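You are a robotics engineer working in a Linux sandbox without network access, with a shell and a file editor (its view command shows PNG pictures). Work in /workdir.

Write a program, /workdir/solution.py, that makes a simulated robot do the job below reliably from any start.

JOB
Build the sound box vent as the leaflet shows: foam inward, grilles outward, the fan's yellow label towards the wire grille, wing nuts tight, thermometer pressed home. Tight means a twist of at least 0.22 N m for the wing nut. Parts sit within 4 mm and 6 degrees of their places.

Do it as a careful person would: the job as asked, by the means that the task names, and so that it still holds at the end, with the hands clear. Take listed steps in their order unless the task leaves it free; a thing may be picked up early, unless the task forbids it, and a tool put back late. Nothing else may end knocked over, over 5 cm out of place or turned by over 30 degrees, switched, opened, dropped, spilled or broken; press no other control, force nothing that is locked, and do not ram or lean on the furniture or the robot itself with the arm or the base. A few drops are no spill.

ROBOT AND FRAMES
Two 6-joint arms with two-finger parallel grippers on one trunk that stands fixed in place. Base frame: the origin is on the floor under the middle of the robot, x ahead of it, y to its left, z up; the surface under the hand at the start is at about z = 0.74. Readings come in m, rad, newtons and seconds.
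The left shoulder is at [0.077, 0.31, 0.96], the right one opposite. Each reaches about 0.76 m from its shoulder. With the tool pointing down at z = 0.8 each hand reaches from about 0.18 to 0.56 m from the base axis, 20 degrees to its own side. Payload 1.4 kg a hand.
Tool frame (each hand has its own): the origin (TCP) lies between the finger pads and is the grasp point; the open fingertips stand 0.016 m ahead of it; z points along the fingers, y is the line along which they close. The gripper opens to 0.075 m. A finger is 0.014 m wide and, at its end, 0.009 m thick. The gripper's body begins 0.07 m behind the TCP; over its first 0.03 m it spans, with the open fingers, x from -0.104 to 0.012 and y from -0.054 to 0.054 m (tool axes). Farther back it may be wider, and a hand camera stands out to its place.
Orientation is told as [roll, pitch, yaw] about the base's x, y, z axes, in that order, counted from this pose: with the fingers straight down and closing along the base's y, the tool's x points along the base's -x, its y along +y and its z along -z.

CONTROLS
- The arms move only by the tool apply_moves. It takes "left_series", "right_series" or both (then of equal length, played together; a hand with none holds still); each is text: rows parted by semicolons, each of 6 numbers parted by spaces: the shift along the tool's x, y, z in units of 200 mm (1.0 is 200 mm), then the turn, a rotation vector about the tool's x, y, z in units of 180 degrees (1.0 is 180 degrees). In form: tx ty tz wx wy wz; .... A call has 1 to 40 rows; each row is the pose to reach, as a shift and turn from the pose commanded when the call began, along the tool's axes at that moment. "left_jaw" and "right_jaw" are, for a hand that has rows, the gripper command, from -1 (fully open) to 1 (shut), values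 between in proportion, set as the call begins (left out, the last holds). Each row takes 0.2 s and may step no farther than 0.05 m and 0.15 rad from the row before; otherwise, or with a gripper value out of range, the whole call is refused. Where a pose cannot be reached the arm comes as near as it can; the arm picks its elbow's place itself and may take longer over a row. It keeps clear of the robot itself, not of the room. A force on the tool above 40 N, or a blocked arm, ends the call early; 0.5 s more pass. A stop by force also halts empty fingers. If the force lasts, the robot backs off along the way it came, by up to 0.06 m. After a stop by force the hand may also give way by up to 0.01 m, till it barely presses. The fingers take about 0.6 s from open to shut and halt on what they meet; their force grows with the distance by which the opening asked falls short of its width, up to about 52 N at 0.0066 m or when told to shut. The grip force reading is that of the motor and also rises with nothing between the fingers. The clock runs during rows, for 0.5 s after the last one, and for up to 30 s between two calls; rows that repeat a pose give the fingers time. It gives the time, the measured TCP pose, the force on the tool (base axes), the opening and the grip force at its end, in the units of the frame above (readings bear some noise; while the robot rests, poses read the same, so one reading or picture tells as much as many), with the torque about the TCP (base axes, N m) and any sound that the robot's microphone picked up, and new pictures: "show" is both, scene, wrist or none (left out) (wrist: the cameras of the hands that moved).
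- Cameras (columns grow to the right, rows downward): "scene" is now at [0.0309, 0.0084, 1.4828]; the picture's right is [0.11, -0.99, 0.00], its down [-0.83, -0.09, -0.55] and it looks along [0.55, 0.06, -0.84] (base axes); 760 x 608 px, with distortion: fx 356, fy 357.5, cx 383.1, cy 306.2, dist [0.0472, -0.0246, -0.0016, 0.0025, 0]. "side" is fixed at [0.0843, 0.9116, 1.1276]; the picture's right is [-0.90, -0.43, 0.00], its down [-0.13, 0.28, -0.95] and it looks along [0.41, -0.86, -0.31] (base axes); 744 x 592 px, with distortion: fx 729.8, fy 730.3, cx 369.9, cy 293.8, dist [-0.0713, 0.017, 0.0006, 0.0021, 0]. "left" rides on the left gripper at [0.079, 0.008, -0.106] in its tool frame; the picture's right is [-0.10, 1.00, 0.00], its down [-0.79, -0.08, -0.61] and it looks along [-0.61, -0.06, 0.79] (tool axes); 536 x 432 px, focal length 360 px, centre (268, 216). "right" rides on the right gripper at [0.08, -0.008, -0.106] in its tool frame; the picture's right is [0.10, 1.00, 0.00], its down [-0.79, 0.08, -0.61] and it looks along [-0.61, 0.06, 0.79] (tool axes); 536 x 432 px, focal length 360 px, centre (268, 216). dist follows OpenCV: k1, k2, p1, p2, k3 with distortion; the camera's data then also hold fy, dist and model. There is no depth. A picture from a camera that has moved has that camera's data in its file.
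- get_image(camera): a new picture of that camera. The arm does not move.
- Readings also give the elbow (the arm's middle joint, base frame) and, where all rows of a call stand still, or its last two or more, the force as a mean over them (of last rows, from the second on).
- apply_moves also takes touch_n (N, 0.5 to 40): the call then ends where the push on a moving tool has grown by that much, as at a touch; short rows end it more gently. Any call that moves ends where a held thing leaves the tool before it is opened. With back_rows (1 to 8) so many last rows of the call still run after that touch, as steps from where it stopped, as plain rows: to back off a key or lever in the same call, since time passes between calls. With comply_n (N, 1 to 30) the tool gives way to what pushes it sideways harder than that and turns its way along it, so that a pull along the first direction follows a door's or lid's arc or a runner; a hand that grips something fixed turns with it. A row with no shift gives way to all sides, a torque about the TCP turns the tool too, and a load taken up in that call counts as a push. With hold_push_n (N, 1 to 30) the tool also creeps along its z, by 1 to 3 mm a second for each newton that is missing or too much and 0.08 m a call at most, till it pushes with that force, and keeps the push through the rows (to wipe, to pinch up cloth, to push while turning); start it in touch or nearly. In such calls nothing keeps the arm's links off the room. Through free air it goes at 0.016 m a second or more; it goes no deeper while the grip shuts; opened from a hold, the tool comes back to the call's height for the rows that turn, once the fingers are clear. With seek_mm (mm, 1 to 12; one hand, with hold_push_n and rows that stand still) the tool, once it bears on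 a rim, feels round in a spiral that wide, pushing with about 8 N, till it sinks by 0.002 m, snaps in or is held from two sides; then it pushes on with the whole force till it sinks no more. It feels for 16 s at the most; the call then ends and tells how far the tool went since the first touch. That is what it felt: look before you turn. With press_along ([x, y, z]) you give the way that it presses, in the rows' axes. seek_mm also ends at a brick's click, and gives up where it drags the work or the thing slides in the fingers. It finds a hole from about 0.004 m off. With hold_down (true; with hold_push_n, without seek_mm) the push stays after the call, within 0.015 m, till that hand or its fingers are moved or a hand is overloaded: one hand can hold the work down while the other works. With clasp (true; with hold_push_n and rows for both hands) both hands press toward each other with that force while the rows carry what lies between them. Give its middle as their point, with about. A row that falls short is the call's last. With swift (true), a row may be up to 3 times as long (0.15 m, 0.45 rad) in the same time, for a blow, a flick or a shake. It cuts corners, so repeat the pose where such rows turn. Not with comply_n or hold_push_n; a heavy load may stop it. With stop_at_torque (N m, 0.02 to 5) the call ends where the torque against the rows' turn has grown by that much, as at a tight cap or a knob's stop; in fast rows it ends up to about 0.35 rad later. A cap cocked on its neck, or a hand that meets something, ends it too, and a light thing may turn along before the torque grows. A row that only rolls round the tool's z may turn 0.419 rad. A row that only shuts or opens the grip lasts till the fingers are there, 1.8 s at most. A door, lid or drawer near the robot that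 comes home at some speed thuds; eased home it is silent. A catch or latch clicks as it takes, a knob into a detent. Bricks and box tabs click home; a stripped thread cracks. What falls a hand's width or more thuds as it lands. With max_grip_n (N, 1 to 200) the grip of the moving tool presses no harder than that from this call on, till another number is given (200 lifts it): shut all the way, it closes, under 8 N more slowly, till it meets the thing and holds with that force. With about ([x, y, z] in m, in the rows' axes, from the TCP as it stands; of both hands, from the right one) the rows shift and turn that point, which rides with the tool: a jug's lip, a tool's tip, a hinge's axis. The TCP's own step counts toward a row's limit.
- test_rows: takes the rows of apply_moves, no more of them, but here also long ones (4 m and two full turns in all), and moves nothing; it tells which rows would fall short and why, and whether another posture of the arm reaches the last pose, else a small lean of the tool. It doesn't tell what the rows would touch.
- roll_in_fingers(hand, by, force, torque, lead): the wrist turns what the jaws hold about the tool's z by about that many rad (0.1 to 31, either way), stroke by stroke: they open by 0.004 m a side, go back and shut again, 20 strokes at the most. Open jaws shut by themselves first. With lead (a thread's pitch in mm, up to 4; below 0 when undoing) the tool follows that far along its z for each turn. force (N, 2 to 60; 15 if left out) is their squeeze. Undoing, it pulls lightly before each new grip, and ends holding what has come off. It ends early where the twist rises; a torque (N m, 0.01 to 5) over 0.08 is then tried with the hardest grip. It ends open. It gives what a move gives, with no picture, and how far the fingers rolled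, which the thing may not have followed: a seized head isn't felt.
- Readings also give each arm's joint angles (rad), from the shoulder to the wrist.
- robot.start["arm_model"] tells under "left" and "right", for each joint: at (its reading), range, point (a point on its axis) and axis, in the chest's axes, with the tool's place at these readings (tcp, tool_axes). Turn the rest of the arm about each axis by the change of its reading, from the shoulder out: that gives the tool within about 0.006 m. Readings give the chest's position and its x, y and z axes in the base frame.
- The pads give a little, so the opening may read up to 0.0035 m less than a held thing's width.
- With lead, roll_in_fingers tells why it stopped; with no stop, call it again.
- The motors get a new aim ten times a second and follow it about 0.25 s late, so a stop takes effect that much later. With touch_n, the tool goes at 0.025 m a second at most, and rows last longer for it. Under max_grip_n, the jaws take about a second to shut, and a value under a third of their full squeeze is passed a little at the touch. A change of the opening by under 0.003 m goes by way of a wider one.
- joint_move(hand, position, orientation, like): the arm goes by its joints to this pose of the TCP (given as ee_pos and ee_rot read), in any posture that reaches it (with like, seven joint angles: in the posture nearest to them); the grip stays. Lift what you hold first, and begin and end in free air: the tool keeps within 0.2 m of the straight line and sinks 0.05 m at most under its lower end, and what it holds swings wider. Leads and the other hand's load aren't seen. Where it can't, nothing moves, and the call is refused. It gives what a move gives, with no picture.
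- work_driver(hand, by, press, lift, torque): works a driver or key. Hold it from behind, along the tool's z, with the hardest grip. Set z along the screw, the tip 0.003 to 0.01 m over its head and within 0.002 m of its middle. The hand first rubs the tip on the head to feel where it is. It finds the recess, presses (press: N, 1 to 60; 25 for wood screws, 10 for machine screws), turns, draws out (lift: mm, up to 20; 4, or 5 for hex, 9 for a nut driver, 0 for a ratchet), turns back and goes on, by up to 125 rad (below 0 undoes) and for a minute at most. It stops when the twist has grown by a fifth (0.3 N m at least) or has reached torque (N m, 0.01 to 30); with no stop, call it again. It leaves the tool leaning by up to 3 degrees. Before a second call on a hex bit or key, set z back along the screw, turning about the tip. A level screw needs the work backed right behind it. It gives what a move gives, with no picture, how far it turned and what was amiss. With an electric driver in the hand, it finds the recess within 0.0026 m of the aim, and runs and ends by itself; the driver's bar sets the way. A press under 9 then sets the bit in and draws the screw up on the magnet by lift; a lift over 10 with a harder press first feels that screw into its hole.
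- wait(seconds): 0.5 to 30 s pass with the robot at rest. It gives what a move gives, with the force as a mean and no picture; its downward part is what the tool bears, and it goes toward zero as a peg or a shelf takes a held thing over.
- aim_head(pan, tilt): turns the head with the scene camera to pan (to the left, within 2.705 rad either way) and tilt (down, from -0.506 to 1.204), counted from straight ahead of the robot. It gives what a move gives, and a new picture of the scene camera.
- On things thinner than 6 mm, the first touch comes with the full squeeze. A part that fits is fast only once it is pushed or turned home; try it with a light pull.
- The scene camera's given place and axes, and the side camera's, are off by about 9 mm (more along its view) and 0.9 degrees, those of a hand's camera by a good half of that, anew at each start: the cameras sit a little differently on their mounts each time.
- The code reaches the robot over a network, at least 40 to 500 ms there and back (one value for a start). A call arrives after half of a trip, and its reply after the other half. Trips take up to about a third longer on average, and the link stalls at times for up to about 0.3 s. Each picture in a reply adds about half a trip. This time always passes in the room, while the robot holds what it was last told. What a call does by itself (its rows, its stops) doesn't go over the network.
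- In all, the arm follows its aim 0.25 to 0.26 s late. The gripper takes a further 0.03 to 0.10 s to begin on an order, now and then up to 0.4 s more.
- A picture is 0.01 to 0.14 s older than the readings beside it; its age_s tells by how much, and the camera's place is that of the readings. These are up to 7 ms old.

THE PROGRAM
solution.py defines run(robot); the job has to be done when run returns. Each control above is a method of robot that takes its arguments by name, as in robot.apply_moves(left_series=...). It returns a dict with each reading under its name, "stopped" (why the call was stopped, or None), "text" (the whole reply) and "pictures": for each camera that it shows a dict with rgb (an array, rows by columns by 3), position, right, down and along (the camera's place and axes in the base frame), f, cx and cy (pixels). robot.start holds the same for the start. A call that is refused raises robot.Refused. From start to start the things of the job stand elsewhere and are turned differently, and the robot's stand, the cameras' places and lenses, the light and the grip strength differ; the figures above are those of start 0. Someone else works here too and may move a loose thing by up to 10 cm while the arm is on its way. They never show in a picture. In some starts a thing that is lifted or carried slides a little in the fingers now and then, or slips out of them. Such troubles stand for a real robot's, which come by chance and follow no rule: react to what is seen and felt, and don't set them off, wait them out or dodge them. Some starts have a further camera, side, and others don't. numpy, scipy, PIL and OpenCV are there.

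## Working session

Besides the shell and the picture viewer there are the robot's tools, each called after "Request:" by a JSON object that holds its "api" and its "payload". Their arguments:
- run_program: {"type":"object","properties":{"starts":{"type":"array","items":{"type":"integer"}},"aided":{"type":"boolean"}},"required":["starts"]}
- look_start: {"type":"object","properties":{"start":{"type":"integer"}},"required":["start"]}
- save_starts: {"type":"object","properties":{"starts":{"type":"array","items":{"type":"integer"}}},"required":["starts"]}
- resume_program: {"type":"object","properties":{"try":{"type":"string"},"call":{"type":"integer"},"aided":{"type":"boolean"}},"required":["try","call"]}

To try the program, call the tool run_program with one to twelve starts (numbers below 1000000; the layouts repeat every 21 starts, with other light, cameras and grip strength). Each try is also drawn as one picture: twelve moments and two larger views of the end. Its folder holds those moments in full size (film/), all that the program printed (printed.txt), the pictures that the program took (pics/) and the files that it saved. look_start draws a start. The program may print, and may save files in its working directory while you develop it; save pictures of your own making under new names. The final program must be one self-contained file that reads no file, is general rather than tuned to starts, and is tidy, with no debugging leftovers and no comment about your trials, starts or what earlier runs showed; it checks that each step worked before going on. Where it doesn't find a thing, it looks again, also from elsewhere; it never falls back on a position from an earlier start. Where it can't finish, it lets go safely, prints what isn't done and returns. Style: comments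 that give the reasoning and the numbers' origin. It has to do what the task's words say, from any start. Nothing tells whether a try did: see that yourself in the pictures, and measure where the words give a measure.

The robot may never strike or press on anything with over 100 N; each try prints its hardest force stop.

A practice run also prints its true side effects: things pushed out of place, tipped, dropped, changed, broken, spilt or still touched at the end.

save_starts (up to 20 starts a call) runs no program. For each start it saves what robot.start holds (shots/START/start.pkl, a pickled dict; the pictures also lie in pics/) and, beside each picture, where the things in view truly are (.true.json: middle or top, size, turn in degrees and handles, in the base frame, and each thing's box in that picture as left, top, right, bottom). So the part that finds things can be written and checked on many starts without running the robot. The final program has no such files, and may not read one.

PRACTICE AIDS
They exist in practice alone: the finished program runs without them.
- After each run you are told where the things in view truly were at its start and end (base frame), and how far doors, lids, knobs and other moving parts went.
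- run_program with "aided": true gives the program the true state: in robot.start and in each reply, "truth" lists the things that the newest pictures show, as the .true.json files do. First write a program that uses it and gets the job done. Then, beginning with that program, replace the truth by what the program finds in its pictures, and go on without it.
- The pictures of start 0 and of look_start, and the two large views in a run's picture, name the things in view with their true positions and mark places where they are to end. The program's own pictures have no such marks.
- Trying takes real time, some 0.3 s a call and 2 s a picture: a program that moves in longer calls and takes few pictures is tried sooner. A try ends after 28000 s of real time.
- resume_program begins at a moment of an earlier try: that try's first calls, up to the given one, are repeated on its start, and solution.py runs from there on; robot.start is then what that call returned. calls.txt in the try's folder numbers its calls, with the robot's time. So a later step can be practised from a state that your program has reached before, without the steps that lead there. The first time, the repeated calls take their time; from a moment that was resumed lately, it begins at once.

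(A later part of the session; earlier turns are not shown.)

```bash
cd /workdir; wc -l dev/k[0-9].py dev/xlog.py; cat dev/k6.py
```

```text
   140 dev/k0.py
   519 dev/k1.py
    61 dev/k2.py
   307 dev/k3.py
   278 dev/k4.py
   266 dev/k5.py
   702 dev/k6.py
   326 dev/k7.py
    78 dev/xlog.py
  2677 total


# ---------------------------------------------------------------------------------------------
# Looking, picking and putting.

# The middle of what a hand's camera sees below its fingertips, as a direction in the tool's axes.
GAZE = np.array([-0.41, 0, 0.91])
# How a thing may sit in the fingers, in the tool's axes: the pads fix all but a slide and a turn on them.
SLIDE = np.array([1 * MM, 0.15 * MM, 1 * MM, 0.3 * DEG, 1.5 * DEG, 0.3 * DEG])
# Half the length of the part of a panel that goes into its slot.
HALF_TAB = dict(baffle=0.018, filter=0.018, louvre=0.018, grille=0.018, fan=0.04, wall=0.06)
TRIES = 7


def park_pose(hand):
    return tool_pose([0.25, 0.48 * SIDE[hand], 1.02], -0.1, 0.5 * SIDE[hand])


class Hands:
    def __init__(self, robot):
        self.rig = Rig(robot)
        self.room, self.world, self.arms = Room(self.rig), self.rig.world, self.rig.arms
        self.troubles, self.pinning = 0, None

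    def other(self, arm):
        return next(a for a in self.arms.values() if a is not arm)

    def drive(self, arm, goal):
        if arm.adrift:
            # Finding the command again may lower the hand by 20 mm, so that is done higher up.
            arm.lift(0.04 * (arm.pose[2, 3] < 0.95), learn=False)
            arm.resync()
        arm.follow(arm.route(goal, self.room.obstacles([arm.held], self.other(arm))), jaw=arm.jaw)

    def park(self, arm):
        goal = ik(arm.name, park_pose(arm.name))[0]
        if np.abs(arm.q - goal).max() > 0.1 and arm is not self.pinning:
            self.drive(arm, goal)

    def travel(self, arm, T):
        self.park(self.other(arm))
        goal, room = arm.solve(T)
        if room < -0.03:
            raise Trouble("out of reach")
        self.drive(arm, goal)

    def view(self, arm, point, distance, along=-Z, variety=0.0):
        """Bring an empty hand's camera about that far from a point, looking as nearly as it can along a direction."""
        other, random, count = self.other(arm), self.world.random, 2000
        if not other.held:
            self.park(other)
        far = distance * np.where(np.arange(count) % 3, random.uniform(0.7, 1.3, count), random.uniform(1.3, 2.2, count))
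        R = tool_pose(np.zeros(3), random.uniform(-45, 25, count) * DEG, random.uniform(-180, 180, count) * DEG)[:, :3, :3]
        eye = point - R @ GAZE * far[:, None]
        q, room = arm.solve(pose(eye - R @ arm.camera.read[:3, 3], R))
        cost = 2 * np.abs(far / distance - 1) - 2 * R @ GAZE @ unit(along) + 0.3 * np.linalg.norm((q - arm.q) * LEVER, axis=1)
        cost += 0.1 * np.abs(q[:, 5]) + variety * random.normal(size=count)
        ok = np.flatnonzero(room > 0.05)
        ok = ok[np.argsort(cost[ok])][:400]
        own = arm.links + arm.fingers + [arm.hand, arm.camera]
        for k in ok[clearance(arm.boxes(q[ok], OPENING), self.room.obstacles(arm=other)) > 0.03]:
            if self.world.cast(eye[k], (point - eye[k])[None], own)[0][0] > 1 - 0.05 / far[k]:
                arm.jaw = OPENING
                return self.drive(arm, q[k])
        raise Trouble("no view")

    def glance(self, arm, without=None):
        """Take a picture with a hand's camera, and correct the belief by its fingers and the things at rest."""
        picture = self.rig.picture(arm.name)
        fingers = fit(self.world, picture, arm.fingers, 0.1, tries=12)
        T = arm.pose  # DEV
        things, saved = self.room.at_rest([without, arm.held, self.other(arm).held]), self.world.save()
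        picture.share = fit(self.world, picture, things, 0.33, tries=150)
        if picture.share < 0.5:
            # The hand may be farther off than reckoned; a wider search counts only if it finds clearly more.
            first, least = self.world.save(), max(picture.share + 0.04, 0.38)
            self.world.restore(saved)
            arm.hand.loosen(2 * PLAY)
            share = fit(self.world, picture, things, least, tries=200)
            say("   loosened after", picture.share, share)
            if share > least:
                picture.share = share
            else:
                self.world.restore(first)
        say("   glance", arm.name, fingers, picture.share, gap(T, arm.pose)[:3] * 1e3, gap(T, arm.pose)[3:] / DEG)
        snap(self, picture)  # DEV
        return picture

    def confirm(self, picture, thing, node, sigma, level=False):
        """Match one thing anew, allowing its node that much change, or else four times as much. True if it is there."""
        saved, before, results, mirrors = self.world.save(), thing.pose, [], CHROME in thing.shape.material
        for scale in (1, 4):
            node.loosen(scale * sigma, level)
            share = fit(self.world, picture, [thing], tries=32 * scale)
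            _, seen, suited = likeness(picture, thing.shape, thing.pose[None], backdrop(self.world, picture, thing, thing.pose[None]))
            say("   confirm", thing.name, scale, share, seen[0], suited[0], gap(before, thing.pose)[:3] * 1e3, gap(before, thing.pose)[3:] / DEG)
            snap(self, picture, thing)  # DEV
            if share > 0.55 and suited[0] > 0.75:
                return True
            if share > 0.3 and suited[0] > 0.65 - 0.25 * (mirrors or share > 0.55):
                results.append((share + suited[0] - 0.02 * scale, self.world.save()))
            self.world.restore(saved)
        if results:
            self.world.restore(max(results, key=lambda result: result[0])[1])
        return bool(results)

    def sight(self, arm, thing):
        """Check that a thing is where it is believed to be."""
        picture = self.glance(arm, thing if thing.name not in ("floor", "lid") else None)
        sigma = spread(1, 0.3, 0.5, 1) if thing.parent else spread(3, 0.3, 0.3, 3)
        if not self.confirm(picture, thing, thing, sigma, True):
            raise Trouble(f"the {thing.name} is not where it was")

    def sight_held(self, arm, eye):
        """Measure, with the camera of the hand `eye`, how the held thing sits in the fingers."""
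        picture, thing = self.glance(eye), arm.held
        if thing.name == "thermometer" and not arm.measured:
            # The pads do not square a disc: it may sit some 20 degrees off any way.
            sigma, T = spread(2, 2, 9, 9), thing.pose
            guesses = T @ pose(thing.shape.centre + 0.015 * Z) @ nudge(self.world.random.normal(size=(3000, 6)) * sigma * [1, 1, 1, 1.3, 1.3, 0])
            merit = hunt(self.world, picture, thing, guesses @ pose(-thing.shape.centre - 0.015 * Z), sigma / 2, 6)
            say("   in hand", merit, *self.world.note, gap(T, thing.pose)[:3] * 1e3, gap(T, thing.pose)[3:] / DEG)
            arm.grasp.put(arm.hand, np.eye(4), spread(1.5, 1.5, 3, 3))
            thing.hang(arm.grasp, np.zeros(6))
            arm.measured = True
        if not self.confirm(picture, thing, arm.grasp, SLIDE + (thing.name == "nut") * spread(0, 0, 0, 3)):
            raise Trouble(f"the {thing.name} does not show in the fingers")
        return picture

    def roomiest(self, arm, thing, width, tool):
        """The opening that leaves the fingers most room, towards the thing and towards its neighbours."""
        if thing.name == "floor":
            return width + 0.009  # One finger goes into a slot.
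        openings = np.minimum(width + np.array([0.01, 0.014, 0.019, 0.025]), OPENING)
        around = self.room.obstacles([thing])
        room = np.min([clearance(arm.boxes(arm.solve(up(np.full(4, h)) @ tool)[0], openings), around) for h in (0.008, 0.02)], 0)
        return openings[np.argmax(np.minimum(room + 0.004, (openings - width) / 2) - 0.01 * openings)]

    def take(self, arm, thing, grip, force=200):
        """Come down on a thing and close the fingers on it."""
        def aim(height):
            """Should the thing prove farther off than planned, the fingers rather take a little less of it than stretch the arm."""
            tools = skewed(thing, thing.pose @ grip.pose, grip.skew) @ up(-np.linspace(0, 0.006, 7))
            elbow = np.minimum(arm.solve(tools)[0][:, 2], STRETCHED)
            return up(height) @ tools[(elbow + 1e-4 * np.arange(7) * (elbow < STRETCHED)).argmax() * (thing.name not in ("buffer", "nut"))]

        height = rise(thing, thing.pose, aim(0))[0]
        arm.jaw = self.roomiest(arm, thing, opening_for(grip.width, grip.skew) - 0.014, aim(0))
        self.travel(arm, aim(height))
        before = thing.pose
        self.sight(arm, thing)
        if np.linalg.norm(gap(before, thing.pose)[:3]) > 0.006:
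            arm.glide(aim(height))
            self.sight(arm, thing)
        arm.home_in(aim(height - 0.008), 0.002, tries=2)
        arm.glide(aim(0.002))
        # The shoulder's friction varies by about a degree, which tells the more the farther the hand is out.
        if np.linalg.norm(gap(arm.pose, aim(0))[:3]) > max(0.011, 0.023 * np.linalg.norm(arm.pose[:3, 3] - arm_root(arm.name))):
            raise Trouble(f"the hand is held up on its way to the {thing.name}")
        arm.home_in(aim(0), 0.0015, tries=2)
        if thing.name in ("buffer", "nut"):
            arm.home_in(aim(0), 0.0025, tries=3)
            # The pads have 6 mm of a nut's hub in height, and as much to either side.
            if thing.name == "nut" and np.linalg.norm(gap(arm.pose, aim(0))[:3]) > 0.0035:
                raise Trouble("the hand does not come to rest on the nut")
        if grip.skew:
            thing.put(None, skewed(thing, thing.pose @ grip.pose, grip.skew) @ inv(grip.pose), np.zeros(6))
        self.close(arm, thing, grip, force)

    def close(self, arm, thing, grip, force=200):
        d = gap(grip.pose, inv(thing.pose) @ arm.pose)
        arm.set_jaw(0, max_grip_n=force)
        say("   width", arm.width, grip.width, "grip off", d[:3] * 1e3, d[3:] / DEG)
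        # A disc on a panel's face, 3 mm thick, may or may not be between the pads; a handle stays aslant till it is lifted.
        if not -0.0055 < arm.width - grip.width < 0.003 + 0.02 * abs(grip.skew):
            raise Trouble(f"the fingers did not get the {thing.name}")
        # The pads square the thing up and centre it; its slide and turn on them stay as they were, as does the way a nut's wings point.
        self.touched(thing.parent)
        arm.grasp.put(arm.hand, np.eye(4), SLIDE + abs(grip.skew) * np.array([0.005, 0.002, 0.005, 0.15, 0.15, 0.15]))
        thing.put(arm.grasp, inv(grip.pose @ nudge(d * [1, 0, 1, 0, 1, thing.name == "nut"])), np.zeros(6))
        arm.held, arm.held_width, arm.measured = thing, min(arm.width, grip.width), False

    def touched(self, thing):
        """The board under a thing that was handled may have shifted a little."""
        if thing and thing.line[-1].name in BOARDS:
            thing.line[-1].loosen(spread(1, 0, 0, 0.3), True)

    def pick(self, arm, thing, grip):
        board = thing.parent
        self.take(arm, thing, grip)
        start = arm.pose
        arm.lift(hover(thing.shape, thing.pose, self.room.obstacles([thing])))
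        if board and thing.name in SEATS:
            if (risen := arm.pose[2, 3] - start[2, 3]) < 0.015:
                arm.lift(0.022 - risen)
            say("   lifted", (arm.pose[2, 3] - start[2, 3]) * 1e3, arm.force)
            # A tab that is cocked in its slot takes the board up with it. Free, a wall reads up to 4.5 N, the others 3 N.
            if -arm.force[2] > 4.6 + 1.5 * (thing.name == "wall") + 0.5 * self.troubles:
                arm.glide(start, step=0.005, touching=True)
                self.let_go(arm, board, SEATED)
                board.loosen(spread(4, 0, 0, 2), True)
                raise Trouble(f"the {thing.name} jams in its slot")

    def let_go(self, arm, parent, sigma):
        thing = arm.held
        arm.relax()
        arm.set_jaw(self.roomiest(arm, thing, arm.width, arm.pose))
        thing.hang(parent, sigma)
        self.touched(parent)
        arm.held = None
        arm.lift(rise(thing, thing.pose, arm.pose)[0])

    def lower(self, arm, seat, eye=None):
        """Carry the held thing over a seat and bring it home there; `eye` is the hand that watches."""
        thing, half = arm.held, HALF_TAB.get(arm.held.name, 0) * bool(seat.depth)
        # A tab goes in by one corner, the other 4.5 mm higher: then only its thickness has to meet the slot.
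        side, cock, grip = 1, 0.00225 / (half or np.inf), inv(thing.pose) @ arm.pose
        if half:
            # It is the corner nearer to the fingers, and after trouble the other one, unless the joints' ends say otherwise.
            room = arm.solve(up(np.array([[0], [0.1]])) @ seat.pose @ pose(R=turn(1, np.array([cock, -cock]))) @ grip)[1].min(0)
            side = (1, -1)[np.argmax(np.minimum(room, 0.05) + (0.1 * grip[0, 3] + 1e-4) * (-1) ** self.troubles * np.array([1, -1]))]
        foot = thing.shape.corners[:, 2].min() * Z + side * half * X

        def tool(height, x=-0.003 * bool(half), y=0.0, lean=1):
            """The tool's pose for the foot at that height. Beside neighbours the top also leans 3 degrees away from them."""
            R = turn(1, side * lean * cock) @ turn(0, -np.sign(seat.aside) * lean * 3 * DEG)
            return up(height) @ seat.pose @ pose(foot + [side * x, y, 0], R) @ pose(-foot) @ inv(thing.pose) @ arm.pose

        def miss(T):
            """How far the thing's foot is from where it would be with the tool at T."""
            return carry(thing.pose, foot) - carry(T @ inv(arm.pose) @ thing.pose, foot)

        def above():
            return (carry(thing.pose, foot) - carry(seat.pose, foot))[2]

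        def press(*poses):
            arm.glide(*poses, step=0.003, touching=True)
            say("   down", above() * 1e3, gap(seat.pose, thing.pose)[:3] * 1e3, gap(seat.pose, thing.pose)[3:] / DEG, arm.force)

        def look(hand):
            # On a level spot, a thing that does not show well can still be put down by feel.
            with contextlib.suppress(*[Trouble] * (self.troubles > 2 and not seat.depth)):
                if self.sight_held(arm, hand).share < 0.3 and seat.depth and hand is (eye or arm):
                    raise Trouble("the place does not show")

        height = hover(thing.shape, seat.pose, self.room.obstacles([thing]))
        way = [(h, seat.aside) for h in np.arange(height, seat.depth + 0.02, -0.03)]
        between_studs = thing.name == "wall" and seat.aside
        if between_studs:
            way = [(height, 0.002), (0.102, 0.002), (0.035, seat.aside)]
        self.travel(arm, tool(height, y=way[0][1] if way else 0, lean=0))
        look(arm)
        if eye:
            arm.glide(tool(height))
            self.view(eye, carry(seat.pose, foot) + [0, 0.13 * SIDE[eye.name] * (thing.name == "lid"), seat.depth], 0.27, [0, -SIDE[eye.name], -0.8])
            look(eye)
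        for h, aside in way:
            if between_studs and h < 0.1:
< truncated lines 269-512 >
...ble):
                        self.review()
                holder, thing.sure = next((arm for arm in self.arms.values() if arm.held), None), False
        raise Trouble(f"the {thing.name} could not be put in its place")

    def rests(self, thing):
        """Places where a thing can be put down to be gripped anew: slots, where a panel stands safest, and level free spots."""
        room, kind, around = self.room, thing.name, self.room.obstacles([thing])
        if kind == "lid":
            # Only the rack, which is empty by now, has room for it.
            rack = room.things["rack"][0]
            seats = [Seat(rack, place(x, y, yaw)) for x in (-40, 0) for y in (50, 86) for yaw in range(0, 360, 10)]
            spares = clearance(boxes([(np.array([up(0.02) @ seat.pose for seat in seats]), thing.shape)]), around)
            return [seat for seat, spare in zip(seats, spares) if spare > 0.012]
        # The walls' slots run close by the baffles, so a panel comes down outside of them.
        seats = [Seat(board, T, TAB * MM - T[2, 3], 0.007 * np.sign(T[1, 3] * T[1, 1]) * (board.name == "floor" and abs(T[1, 3]) > 0.05))
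                 for board, T in (room.slots(kind) if kind in SEATS else [])]
        spares = clearance(boxes([(np.array([up(0.018) @ seat.pose for seat in seats]).reshape(-1, 4, 4), thing.shape)]), around)
        seats = [seat for seat, spare in zip(seats, spares) if spare > 0.004]
        spots = patch(np.array([0.42, 0]), 0.7, 0.025)
        far = np.min([np.linalg.norm(spots - arm_root(hand)[:2], axis=1) for hand in SIDE], 0)
        spots, far = (v[(far < 0.56) & room.on_table(spots, 0.06)] for v in (spots, far))
        levels = room.ground(spots, thing)
        floor, rack = (room.things[board][0] for board in ("floor", "rack"))
        on_floor, on_rack = (board.shape.distance(carry(inv(board.pose), np.insert(spots, 2, board.pose[2, 3], axis=1))) < 0.01 for board in (floor, rack))
        # The closed box, which both hands reach, will do for the small parts that do not roll.
        on_floor &= kind not in ("buffer", "nut")
        ways = attitudes(kind, 0)
        ways = ways[:2] if kind == "thermometer" else ways if kind in SEATS and thing.pose[2, 2] < 0.5 else ways[:1]
        for way in ways:
            poses = sweep([way], spots, np.arange(0, 360, 360 if kind == "buffer" else 20) * DEG).reshape(len(spots), -1, 4, 4)
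            poses[..., 2, 3] += levels[:, None]
            # All that it stands on should be level for 25 mm around; at a pinch, 35 mm around its middle will do.
            # Nothing may stand within 25 mm of it.
            corners = carry(way, thing.shape.corners)
            wide = np.linalg.norm(corners[corners[:, 2] < 0.005, :2], axis=1).max() + 0.025
            ample, level = (np.all([np.abs(room.ground(spots + reach * heading(a)[:2], thing) - levels) < 0.002 for a in range(0, 360, 45)], 0)
                            for reach in (wide, min(wide, 0.035)))
            free = clearance(boxes([(up(0.025) @ poses.reshape(-1, 4, 4), thing.shape)]), around).reshape(len(spots), -1) > 0.024
            # On the rack only a wall, standing across the slots, is sure not to sink into one.
            bridges = (kind == "wall") & (np.abs(poses[..., :3, 0] @ rack.pose[:3, 1]) > 0.25)
            free &= (level & ~on_floor)[:, None] & (bridges | ~on_rack[:, None])
            # Spots 8 cm apart are enough to choose from: the roomy ones, at an easy reach.
            rank = 1 + 2 * ample + free.mean(1) + 10 * clearance(boxes([(up(0.07) @ poses[:, 0], thing.shape)]), around, 0.07) - 4 * np.abs(far - 0.36)
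            rank *= free.any(1)
            while rank.max() > 0:
                k = rank.argmax()
                seats += [Seat(room.table, inv(room.table.pose) @ T, cost=1.5 if ample[k] else 4) for T in poses[k, free[k]]]
                rank[np.linalg.norm(spots - spots[k], axis=1) < 0.08] = 0
        return seats

    def drag(self, thing, xs, ys, yaws, price, force=200):
        """Slide a board to the cheapest of these places that is free. False if there is no way."""
        start, around = thing.pose, self.room.obstacles([thing])
        around = around[0][1:], around[1][1:]
        spare = min(0.008, clearance(boxes([(start[None], thing.shape)]), around)[0] - 0.001)
        x, y, yaw = (v.ravel() for v in np.meshgrid(xs, ys, yaws))
        places = flat_pose(x, y, start[2, 3], yaw_of(start) + wrap(yaw - yaw_of(start), math.pi))
        free = np.all([clearance(boxes([(start @ nudge(part * gap(start, places)), thing.shape)]), around) > spare for part in np.linspace(0, 1, 7)], 0)
        # With its middle 45 mm from the table's edge (33 mm from the drawn-in rim), no push on a slot or stud tips it.
        places = places[free & self.room.on_table(places[:, :3, 3], 0.033)]
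        costs = price(places)
        goals = [Seat(self.room.table, inv(self.room.table.pose) @ places[k], cost=costs[k]) for k in np.argsort(costs)[:60]]
        say("  plan drag", start[:2, 3] * 1e3, spare, len(goals), [np.append(goal.pose[:2, 3] * 1e3, yaw_of(goal.pose) / DEG) for goal in goals[:1]])
        leg = goals and Planner(self.room, thing, dragging=True).leg(goals)
        if not leg:
            return False
        arm, grip, goal = leg
        self.take(arm, thing, grip, force)
        # If it slips from the fingers, it lies where it had got to, and that is looked at either way.
        with contextlib.suppress(Trouble):
            for _ in range(2):
                arm.glide(goal.pose @ inv(thing.pose) @ arm.pose, learn=False)
        self.let_go(arm, None, np.zeros(6))
        thing.put(None, flat_pose(*thing.pose[:2, 3], start[2, 3], yaw_of(thing.pose)), spread(3, 0.3, 0.05, 2))
        self.view(arm, thing.pose[:3, 3], 0.3)
        self.sight(arm, thing)
        thing.sure = True
        tell(self, thing)  # DEV
        if not sits(thing, goal.pose, spread(15, 15, 5, 6)):
            raise Trouble(f"the {thing.name} did not follow the hand")
        return True

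    def stroke(self, arm, thing, path, opening):
        """Come down beside or on a thing and move the fingers along a path, given in the thing's axes as it lies now."""
        height, arm.jaw = rise(thing, thing.pose, thing.pose @ path[0])[0], opening
        self.travel(arm, up(height) @ thing.pose @ path[0])
        self.sight(arm, thing)
        arm.home_in(up(height - 0.008) @ thing.pose @ path[0], 0.002, tries=2)
        arm.glide(thing.pose @ path[0], step=0.005, learn=False)
        arm.glide(*thing.pose @ path[1:], step=0.008, learn=False)
        say("   stroked", gap(thing.pose @ path[-1], arm.pose)[:3] * 1e3, arm.force)
        arm.relax()
        arm.lift(height, learn=False)
        thing.put(None, pose(arm.pose[:3, 3] * [1, 1, 0] - (thing.pose @ path[0])[:3, 3] * [1, 1, 0]) @ thing.pose, np.zeros(6))
        thing.sure = False

    def rake(self, thing):
        """Pull a thing that cannot be gripped where it is to a roomier place within easy reach, with the shut fingers laid over its edge."""
        random, count, options = self.world.random, 6000, []
        around, centre = self.room.obstacles([thing]), middle(thing)
        corners = carry(thing.pose, thing.shape.corners[8:16] if thing.name == "lid" else thing.shape.corners)
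        bearing, lean, over, length = random.uniform([-math.pi, 0, 0.008, 0.025], [math.pi, 70 * DEG, 0.025, 0.1], (count, 4)).T
        R = turn(2, bearing) @ turn(1, -lean) @ DOWN
        away, beneath = turn(2, bearing)[..., 0], R[..., 0]
        # The fingers' underside, some 5 mm from their middle, lies on the corner that stands out most against it.
        edge = corners[(corners @ (1e-3 * Z - beneath).T).argmax(0)]
        edge = centre * [1, 1, 0] + away * ((edge - centre) * away).sum(1)[:, None] + edge * Z
        tools = pose(edge - 0.005 * beneath + (over[:, None] - 0.0156) * R[..., 2],
                     R @ turn(0, random.uniform(-0.5, 0.5, count)) @ turn(2, random.uniform(-math.pi, math.pi, count)))
        pulls = pose(-np.linspace(0, 1, 5)[:, None, None] * away * length[:, None])
        way = np.array([clearance(boxes([(up(0.004) @ pull @ thing.pose, thing.shape)]), around) for pull in pulls])
        ends = carry(pulls[-1], centre)
        free = (way.min(0) > np.minimum(way[0], 0.002) - 0.001) & self.room.on_table(ends, 0.05)
        roomy = clearance(boxes([(up(0.02) @ pulls[-1] @ thing.pose, thing.shape)]), (around[0][1:], around[1][1:]))
        for arm in self.arms.values():
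            q, room = arm.solve(np.array([up(rise(thing, thing.pose, tools)) @ tools, *pulls[::2] @ tools]))
            awkward = np.abs(np.linalg.norm((ends - arm_root(arm.name))[:, :2], axis=1) - 0.38)
            # Fingers that reach deep and stand steep are least likely to slip over the edge.
            cost = np.where(free, strain(room.min(0)) + 30 * awkward - 40 * roomy - 100 * over * np.cos(lean) + lean, np.inf)
            ok = np.argsort(cost)[:min(800, np.isfinite(cost).sum())]
            if len(ok):
                spare = np.min([clearance(arm.boxes(joints[ok], 0.0), around, 0.02) for joints in q], 0)
                clear = (spare > 0) & (clearance(arm.boxes(q[1, ok], 0.0), boxes([(thing.pose, thing.shape)])) > -0.005)
                options += [(cost[k] + 0.002 / (s + 0.001), arm, k) for k, s in zip(ok[clear], spare[clear])]
        if not options:
            raise Trouble(f"the {thing.name} cannot be reached")
        cost, arm, k = min(options, key=lambda option: option[0])
        say("  plan rake", thing.name, arm.name, len(options), cost, centre * 1e3, pulls[-1, k, :2, 3] * 1e3, tools[k, :3, 2], over[k] * 1e3)
        self.stroke(arm, thing, inv(thing.pose) @ up(np.array([-0.002, -0.004])) @ pulls[[0, -1], k] @ tools[k], 0.002)

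    @contextlib.contextmanager
    def pinned(self, arm, board, point):
        """Meanwhile press on a board with the shut fingers, well away from a point, if the hand can reach it."""
        low, high = board.shape.corners[:8].min(0)[:2] + 0.012, board.shape.corners[:8].max(0)[:2] - 0.012
        x, y, yaw = self.world.random.uniform([*low, 0], [*high, 2 * math.pi], (600, 3)).T
        tools = board.pose @ flat_pose(x, y, 0, yaw) @ np.array([tip_pinch(Y, tilt, 0) for tilt in (-20, 0, 20)] * 200)
        q, room = arm.solve(up(np.array([[0.004], [0.03], [-0.015]])) @ tools)
        spare = clearance(arm.boxes(q[1], 0.0), self.room.obstacles(), 0.025)
        spare = np.minimum(spare, 0.012 + clearance(arm.boxes(q[0], 0.0), self.room.obstacles(), 0.025))
        far = np.linalg.norm(tools[:, :3, 3] - point, axis=1)
        cost = np.where((spare > 0.012) & (far > 0.22), strain(room.min(0)) - 100 * spare - 5 * far, np.inf)
        if np.isfinite(cost.min()):
            grip, arm.jaw = inv(board.pose) @ tools[cost.argmin()], 0.002
            say("  plan pin", arm.name, grip[:3, 3] * 1e3, cost.min())
            self.travel(arm, up(0.04) @ board.pose @ grip)
            self.glance(arm)
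            arm.home_in(up(0.015) @ board.pose @ grip, 0.003, tries=2)
            # 15 mm too deep presses with some 10 N.
            arm.glide(up(-0.015) @ board.pose @ grip, step=0.004, learn=False)
            self.pinning = arm
        try:
            yield
        finally:
            if self.pinning:
                self.pinning = None
                arm.relax()
                arm.lift(0.04, learn=False)

    def stand_up(self, thing):
        """Push a panel that lies flat against a board's side, and tilt it up there with a finger. False if there is no way."""
        centre, corners, options = middle(thing), carry(thing.pose, thing.shape.corners), []
        if thing.name not in SEATS or abs(thing.pose[2, 1]) < 0.5 or corners[:, 2].min() > TABLE_Z + 0.008:
            return False
        thick, angles = np.ptp(thing.shape.corners[:, 1]), np.linspace(-math.pi / 8, math.pi / 2, 11).clip(0)
        high = max(0.6 * thick, 0.008)
        for board, quarter in itertools.product([self.room.things[kind][0] for kind in ("tray", "rack", "floor")], range(4)):
            # In this frame the thing lies at the origin, and the board's side is `far` ahead along x.
            frame = flat_pose(*centre[:2], TABLE_Z, yaw_of(board.pose) + quarter * math.pi / 2)
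            side, own = carry(inv(frame) @ board.pose, board.shape.corners[:8]), carry(inv(frame), corners)
            far, axis = side[:, 0].min(), 2 * (abs(frame[:3, 0] @ thing.pose[:3, 2]) > abs(frame[:3, 0] @ thing.pose[:3, 0]))
            long = np.ptp(thing.shape.corners[:, axis])
            if not (0 < far < 0.2 and side[:, 1].min() < -0.015 and side[:, 1].max() > 0.015 and long < 0.1):
                continue
            around = self.room.obstacles([thing])
            slides = frame @ flat_pose(np.linspace(0, max(far - own[:, 0].max() - 0.005, 0), 8), 0, 0.004, 0) @ inv(frame) @ thing.pose
            if clearance(boxes([(slides, thing.shape)]), self.room.obstacles([thing, board])).min() < 0:
                continue
            # A pad rides on its near edge while its far edge slides into the corner. Only friction lifts it, so the
            # pad aims into it by some 22 mm (8 N), and dwells before it rises.
            radii = long - self.world.random.uniform(0.02, 0.026) * (1 - 0.4 * angles)
            arc = [[far - thick / 2 * math.sin(a) - r * math.cos(a), 0, r * math.sin(a) + high * math.cos(a)] for r, a in zip(radii, angles)]
            points = np.array([[own[:, 0].min() - 0.008, 0, high], *arc])
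            # The open hand leans so that its other finger stands over the thing.
            for arm, lean, aside, flip in itertools.product(self.arms.values(), (20, 28), range(-30, 31, 15), (1, -1)):
                T = pose(R=turn(0, aside * DEG)) @ pinch(np.zeros(3), flip * slant(lean + 90), slant(lean))
                path = frame @ pose(points - carry(T, np.array([0.002, -flip * OPENING / 2, 0.0156]))) @ T
                q, room = arm.solve(np.array([up(0.04) @ path[0], *path]))
                spare = clearance(arm.boxes(q, OPENING), (around[0][1:], around[1][1:])).min()
                if spare > 0.002 and clearance(arm.boxes(q, OPENING), around).min() > 0:
                    # The tray's side is higher than the finger, so the push itself holds the thing down there.
                    cost = strain(room.min()) + 10 * far + 0.003 / spare + abs(aside) / 20 + lean / 20 + 8 * (board.name == "tray")
                    options.append((cost, board, arm, inv(thing.pose) @ path))
        cost, *best = min(options, key=lambda option: option[0], default=[np.inf])
        if np.isfinite(cost):
            board, arm, path = best
            say("  plan stand up", thing.name, arm.name, len(options), cost, (thing.pose @ path)[[0, -1], :3, 3] * 1e3, (thing.pose @ path[0])[:3, 2])
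            with self.pinned(self.other(arm), board, centre):
                self.stroke(arm, thing, path, OPENING)
            board.loosen(spread(6, 0, 0, 2), True)
        return np.isfinite(cost)
```

```bash
cd /workdir; sed -n 268,513p dev/k6.py
```

```text
            arm.home_in(tool(0.007), 0.002, carry(inv(arm.pose) @ thing.pose, foot), 2)
            # Down till the thing stays behind, which shows that it stands.
            for height in (-0.004, -0.008, -0.012, -0.016):
                press(tool(height))
                if above() > height + 0.003:
                    break
            return
        for attempt in range(4 if half else 7):
            # What the cameras tell is off by up to a millimetre, so later tries are strewn about it.
            x, y = self.world.random.normal(size=2) * (0.0007 + 0.0005 * bool(self.troubles)) * (attempt > 1) - [0.003 * bool(half), 0]
            arm.glide(tool(seat.depth + 0.008, x, y))
            if attempt % 2 or not attempt and height > seat.depth + 0.02:
                look(eye or arm)
            # The joints keep their aim best once they all run downwards, so the aim is checked just above the rim.
            for again in range(3):
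                if again:
                    arm.glide(tool(seat.depth + 0.008, x, y))
                arm.glide(T := tool(seat.depth + 0.003, x, y))
                say("   aim", miss(T) * 1e3, gap(T, arm.pose)[3:] / DEG)
                if np.linalg.norm(miss(T)[:2]) + 0.16 * abs(gap(T, arm.pose)[5]) * (thing.name == "lid") < 0.0009 + 0.0008 * bool(half):
                    break
            low = seat.depth - 0.0055 - 0.001 * attempt * bool(half)
            press(tool(low, x, y))
            if half:
                # The wrist gives about 2 mm for each newton, so against friction a sweep of 9 mm moves the corner
                # by some 3 mm. It drops in, slides to the slot's end, and the rest of the tab follows.
                if above() > seat.depth - 0.0045:
                    press(*[tool(low, y=sweep) for sweep in (0.009, -0.009, 0)])
                # A joint that turns back may lift the hand by 5 mm, so the aim first goes well below where the corner is.
                low = min(low, above()) - 0.007 - 0.001 * attempt
                press(tool(low), tool(low, 0.013), tool(min(low, -0.003), 0.011, lean=0))
                press(tool(-0.004, 0, lean=0))
            else:
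                if above() > seat.depth - 0.003 - 0.001 * arm.laden:
                    # It bears on the rim, and is trailed round in a widening spiral.
                    press(*[tool(low, *(0.002 + a / 110000) * heading(a)[:2]) for a in range(0, 541, 60)], tool(low, x, y))
                # Down by steps of 14 mm (10 N at the most) while it follows: a lid may be on at one end only, and tilt.
                limit = seat.depth - 0.003
                while 0.001 < above() < limit:
                    limit = above() - 0.007
                    press(up(-min(above() + 0.004, 0.014)) @ arm.pose)
            self.touched(seat.parent)
            if above() < 0.0038 + 0.0015 * bool(half):
                return
            arm.relax()
            arm.lift(seat.depth + 0.006 - above(), learn=False)
        raise Trouble(f"the {thing.name} does not go home")

    def put(self, arm, seat):
        """Put the held thing in its seat, let go, and see that it is there."""
        thing = arm.held
        self.lower(arm, seat, self.other(arm) if thing.name in ("lid", "thermometer") and seat.depth else None)
        self.let_go(arm, seat.parent, SEATED)
        if seat.depth:
            thing.put(seat.parent, seat.T, spread(1, 2, 1, 1))
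        else:
            thing.put(None, pose([*thing.pose[:2, 3], seat.pose[2, 3]], seat.pose[:3, :3]), np.zeros(6))
            thing.loosen(spread(2, 0.3, 0.3, 4), True)
        self.sight(arm, thing)
        say("   lies", gap(seat.pose, thing.pose)[:3] * 1e3, gap(seat.pose, thing.pose)[3:] / DEG)
        tell(self, thing)  # DEV
        if seat.depth:
            if not sits(thing, seat.pose, spread(4, 3.5 + 20 * (thing.name == "thermometer"), 6, 6)):
                raise Trouble(f"the {thing.name} does not sit right")
            thing.put(seat.parent, seat.T, SEATED)
        thing.sure = True

    def hand_over(self, giver, taker, grip, air):
        thing = giver.held
        self.travel(giver, air @ inv(thing.pose) @ giver.pose)
        self.sight_held(giver, giver)
        taker.jaw = opening_for(grip.width)
        self.drive(taker, taker.solve(thing.pose @ grip.pose @ up(-0.06))[0])
        for back in (0.03, 0.015):
            picture = self.glance(taker)
            share = fit(self.world, picture, giver.fingers + [thing], 0.3, tries=150)
            say("   met", share)
            snap(self, picture, thing)  # DEV
            if share < 0.3:
                raise Trouble("the hands do not find each other")
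            taker.home_in(thing.pose @ grip.pose @ up(-back), 0.002, tries=2)
        taker.home_in(thing.pose @ grip.pose, 0.0012, tries=3)
        self.close(taker, thing, grip)
        giver.held = None
        giver.set_jaw(opening_for(giver.width))
        giver.glide(giver.pose @ up(-0.05))

    def overview(self):
        for arm in self.arms.values():
            self.park(arm)
        return self.rig.picture("scene")

    def examine(self, thing, point, seats, attempt):
        """Look for a thing near a point from close by. A fair match has to show again in a second view."""
        earlier = thing.pose if thing.parent else None
        for look in range(3):
            arm = self.arms["left" if point[1] > 0 else "right"]
            # A standing panel is seen aslant, so that its face shows.
            face = thing.pose[:3, 1] * (thing.name in SEATS and abs(thing.pose[2, 1]) < 0.3)
            along = face * np.sign(face @ (point - arm_root(arm.name))) - Z
            self.view(arm, point, min(0.19 + thing.shape.radius, 0.32) + 0.05 * (attempt > 0 and not look), along, 0.15 * bool(attempt + look))
            picture, saved = self.glance(arm, thing), self.world.save()
            merit = self.room.find(picture, thing, point, seats, askew=attempt > 0)
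            snap(self, picture, thing)  # DEV
            # Paper and worn paint have the dial's colours, but show under a third of its edges.
            edges = thing.share if merit and thing.name == "thermometer" else 1
            if merit < 0.4 or edges < 0.33:
                self.world.restore(saved)
                return False
            point = middle(thing)
            plain = picture.inside(picture.project(point), 30) and self.room.read_marks(picture, thing)
            if plain and (merit > 1.5 and edges > 0.45 or earlier is not None and sits(thing, earlier, spread(8, 6, 15, 15))):
                tell(self, thing)  # DEV
                return True
            earlier = thing.pose
        return False

    def locate(self, thing, seats=()):
        """Find a thing anew: where it was last; else where the head thinks it sees it; else all over the table."""
        last, tried = middle(thing), []
        last[2] = max(last[2], TABLE_Z)
        spots = sorted((spot for spot in patch(last, 1.2, 0.2) if self.room.on_table(spot, -0.05) and spot[0] < 0.85 and abs(spot[1]) < 0.7),
                       key=lambda spot: np.linalg.norm(spot - last[:2]))
        points = [last, None, last, None, None] + [np.append(spot, TABLE_Z + 0.03) for spot in spots[1:]]
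        for attempt, point in enumerate(points):
            if point is None:
                if self.room.find(self.overview(), thing, None, seats, tried) < 0.3:
                    continue
                point = middle(thing)
            with contextlib.suppress(Trouble):
                if self.examine(thing, point, seats, attempt):
                    thing.sure = True
                    return
            tried.append(point)
            thing.put(None, NOWHERE, np.zeros(6))
        thing.put(None, NOWHERE @ pose(last), np.zeros(6))
        raise Trouble(f"the {thing.name} cannot be found")

    def review(self):
        """See with the head whether someone has moved a board."""
        picture = self.overview()
        for board in (self.room.things[kind][0] for kind in BOARDS):
            if not board.parent:
                saved, before = self.world.save(), board.pose
                merit = self.room.find(picture, board, middle(board))
                if merit < 0.8 or np.linalg.norm(middle(board) - carry(before, board.shape.centre)) < 0.015:
                    self.world.restore(saved)

    def recover(self):
        """After trouble: open a hand that has lost its load, and lift both hands clear. Returns the hand that still holds."""
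        for arm in self.arms.values():
            if arm.held and arm.width < arm.held_width - 0.004:
                x, y = middle(arm.held)[:2]
                arm.held.put(None, flat_pose(x, y, self.room.ground(np.array([[x, y]]), arm.held)[0], yaw_of(arm.held.pose)), np.zeros(6))
                arm.held = None
            if not arm.held and arm.jaw == 0:
                arm.set_jaw(opening_for(max(arm.width, 0.02)))
            if arm.pose[2, 3] < 0.93:
                arm.lift(0.04, learn=False)
        return next((arm for arm in self.arms.values() if arm.held), None)

    def give_up(self):
        """Put down whatever is held, on a free spot if there is a way, and draw both hands back."""
        with contextlib.suppress(Trouble):
            arm = self.recover()
            leg = arm and Planner(self.room, arm.held, arm).leg(self.rests(arm.held))
            if leg:
                self.put(arm, leg[2])
        for arm in self.arms.values():
            with contextlib.suppress(Trouble):
                if arm.held:
                    # Straight down until the hand stays behind, so that the thing does not fall.
                    for T in up(-np.arange(0.01, 0.3, 0.01)) @ arm.pose:
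                        arm.glide(T, touching=True)
                        if arm.pose[2, 3] > T[2, 3] + 0.006:
                            break
                    self.let_go(arm, None, np.zeros(6))
            with contextlib.suppress(Trouble):
                self.park(arm)

    def bring(self, thing, goals, finish=None):
        """Bring a thing to one of the goals, whatever regrips, searches and new tries that takes."""
        def rests():
            """A place that has been tried before is liked less."""
            seats = self.rests(thing)
            for seat in seats:
                seat.cost += 2 * sum(np.linalg.norm(seat.pose[:3, 3] - place) < 0.05 for place in used)
            return seats

        holder, used, gripped, self.troubles = None, [], 0, 0
        for _ in range(2 * TRIES):
            try:
                if not holder and not thing.sure:
                    self.locate(thing, goals)
                    for seat in goals:
                        if thing.parent is seat.parent and np.allclose(thing.T, seat.T):
                            return seat
                planner = Planner(self.room, thing, holder, variety=min(self.troubles, 3))
                # After three troubles with one grip, another grip is the best hope.
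                leg = holder and self.troubles - gripped >= 3 and planner.leg([seat for seat in rests() if not seat.depth])
                leg = leg or planner.leg(goals, dearest=7) or (planner if holder or thing.parent else planner.widen()).leg(goals, rests())
                if leg:
                    arm, grip, seat = leg
                    if not holder:
                        gripped = self.troubles
                        self.pick(arm, thing, grip)
                    if seat in goals:
                        (finish or self.put)(arm, seat)
                        return seat
                    used.append(seat.pose[:3, 3])
                    self.put(arm, seat)
                    holder = None
                    continue
                if not any(np.isfinite(planner.costs(arm, seat, False)).any() for arm in planner.arms for seat in goals):
                    raise Trouble(f"the place of the {thing.name} is out of reach")
                meeting = planner.meeting(goals)
                if not meeting and (holder or thing.parent):
                    raise Trouble("no way to bring the " + thing.name)
                if not meeting:
                    if not self.stand_up(thing):
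                        self.rake(thing)
                    continue
                giver, grip, taker, other_grip, air = meeting
                if not holder:
                    self.pick(giver, thing, grip)
                self.hand_over(giver, taker, other_grip, air)
                holder = taker
            except Trouble as trouble:
                say("  TROUBLE", trouble, self.rig.robot.n)
                self.troubles += 1
                if self.troubles >= TRIES:
                    raise
                with contextlib.suppress(Trouble):
                    self.recover()
                    if self.troubles % 2 == 0 or "place" in str(trouble):
                        self.review()
                holder, thing.sure = next((arm for arm in self.arms.values() if arm.held), None), False
        raise Trouble(f"the {thing.name} could not be put in its place")

    def rests(self, thing):
        """Places where a thing can be put down to be gripped anew: slots, where a panel stands safest, and level free spots."""
        room, kind, around = self.room, thing.name, self.room.obstacles([thing])
        if kind == "lid":
            # Only the rack, which is empty by now, has room for it.
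            rack = room.things["rack"][0]
            seats = [Seat(rack, place(x, y, yaw)) for x in (-40, 0) for y in (50, 86) for yaw in range(0, 360, 10)]
```

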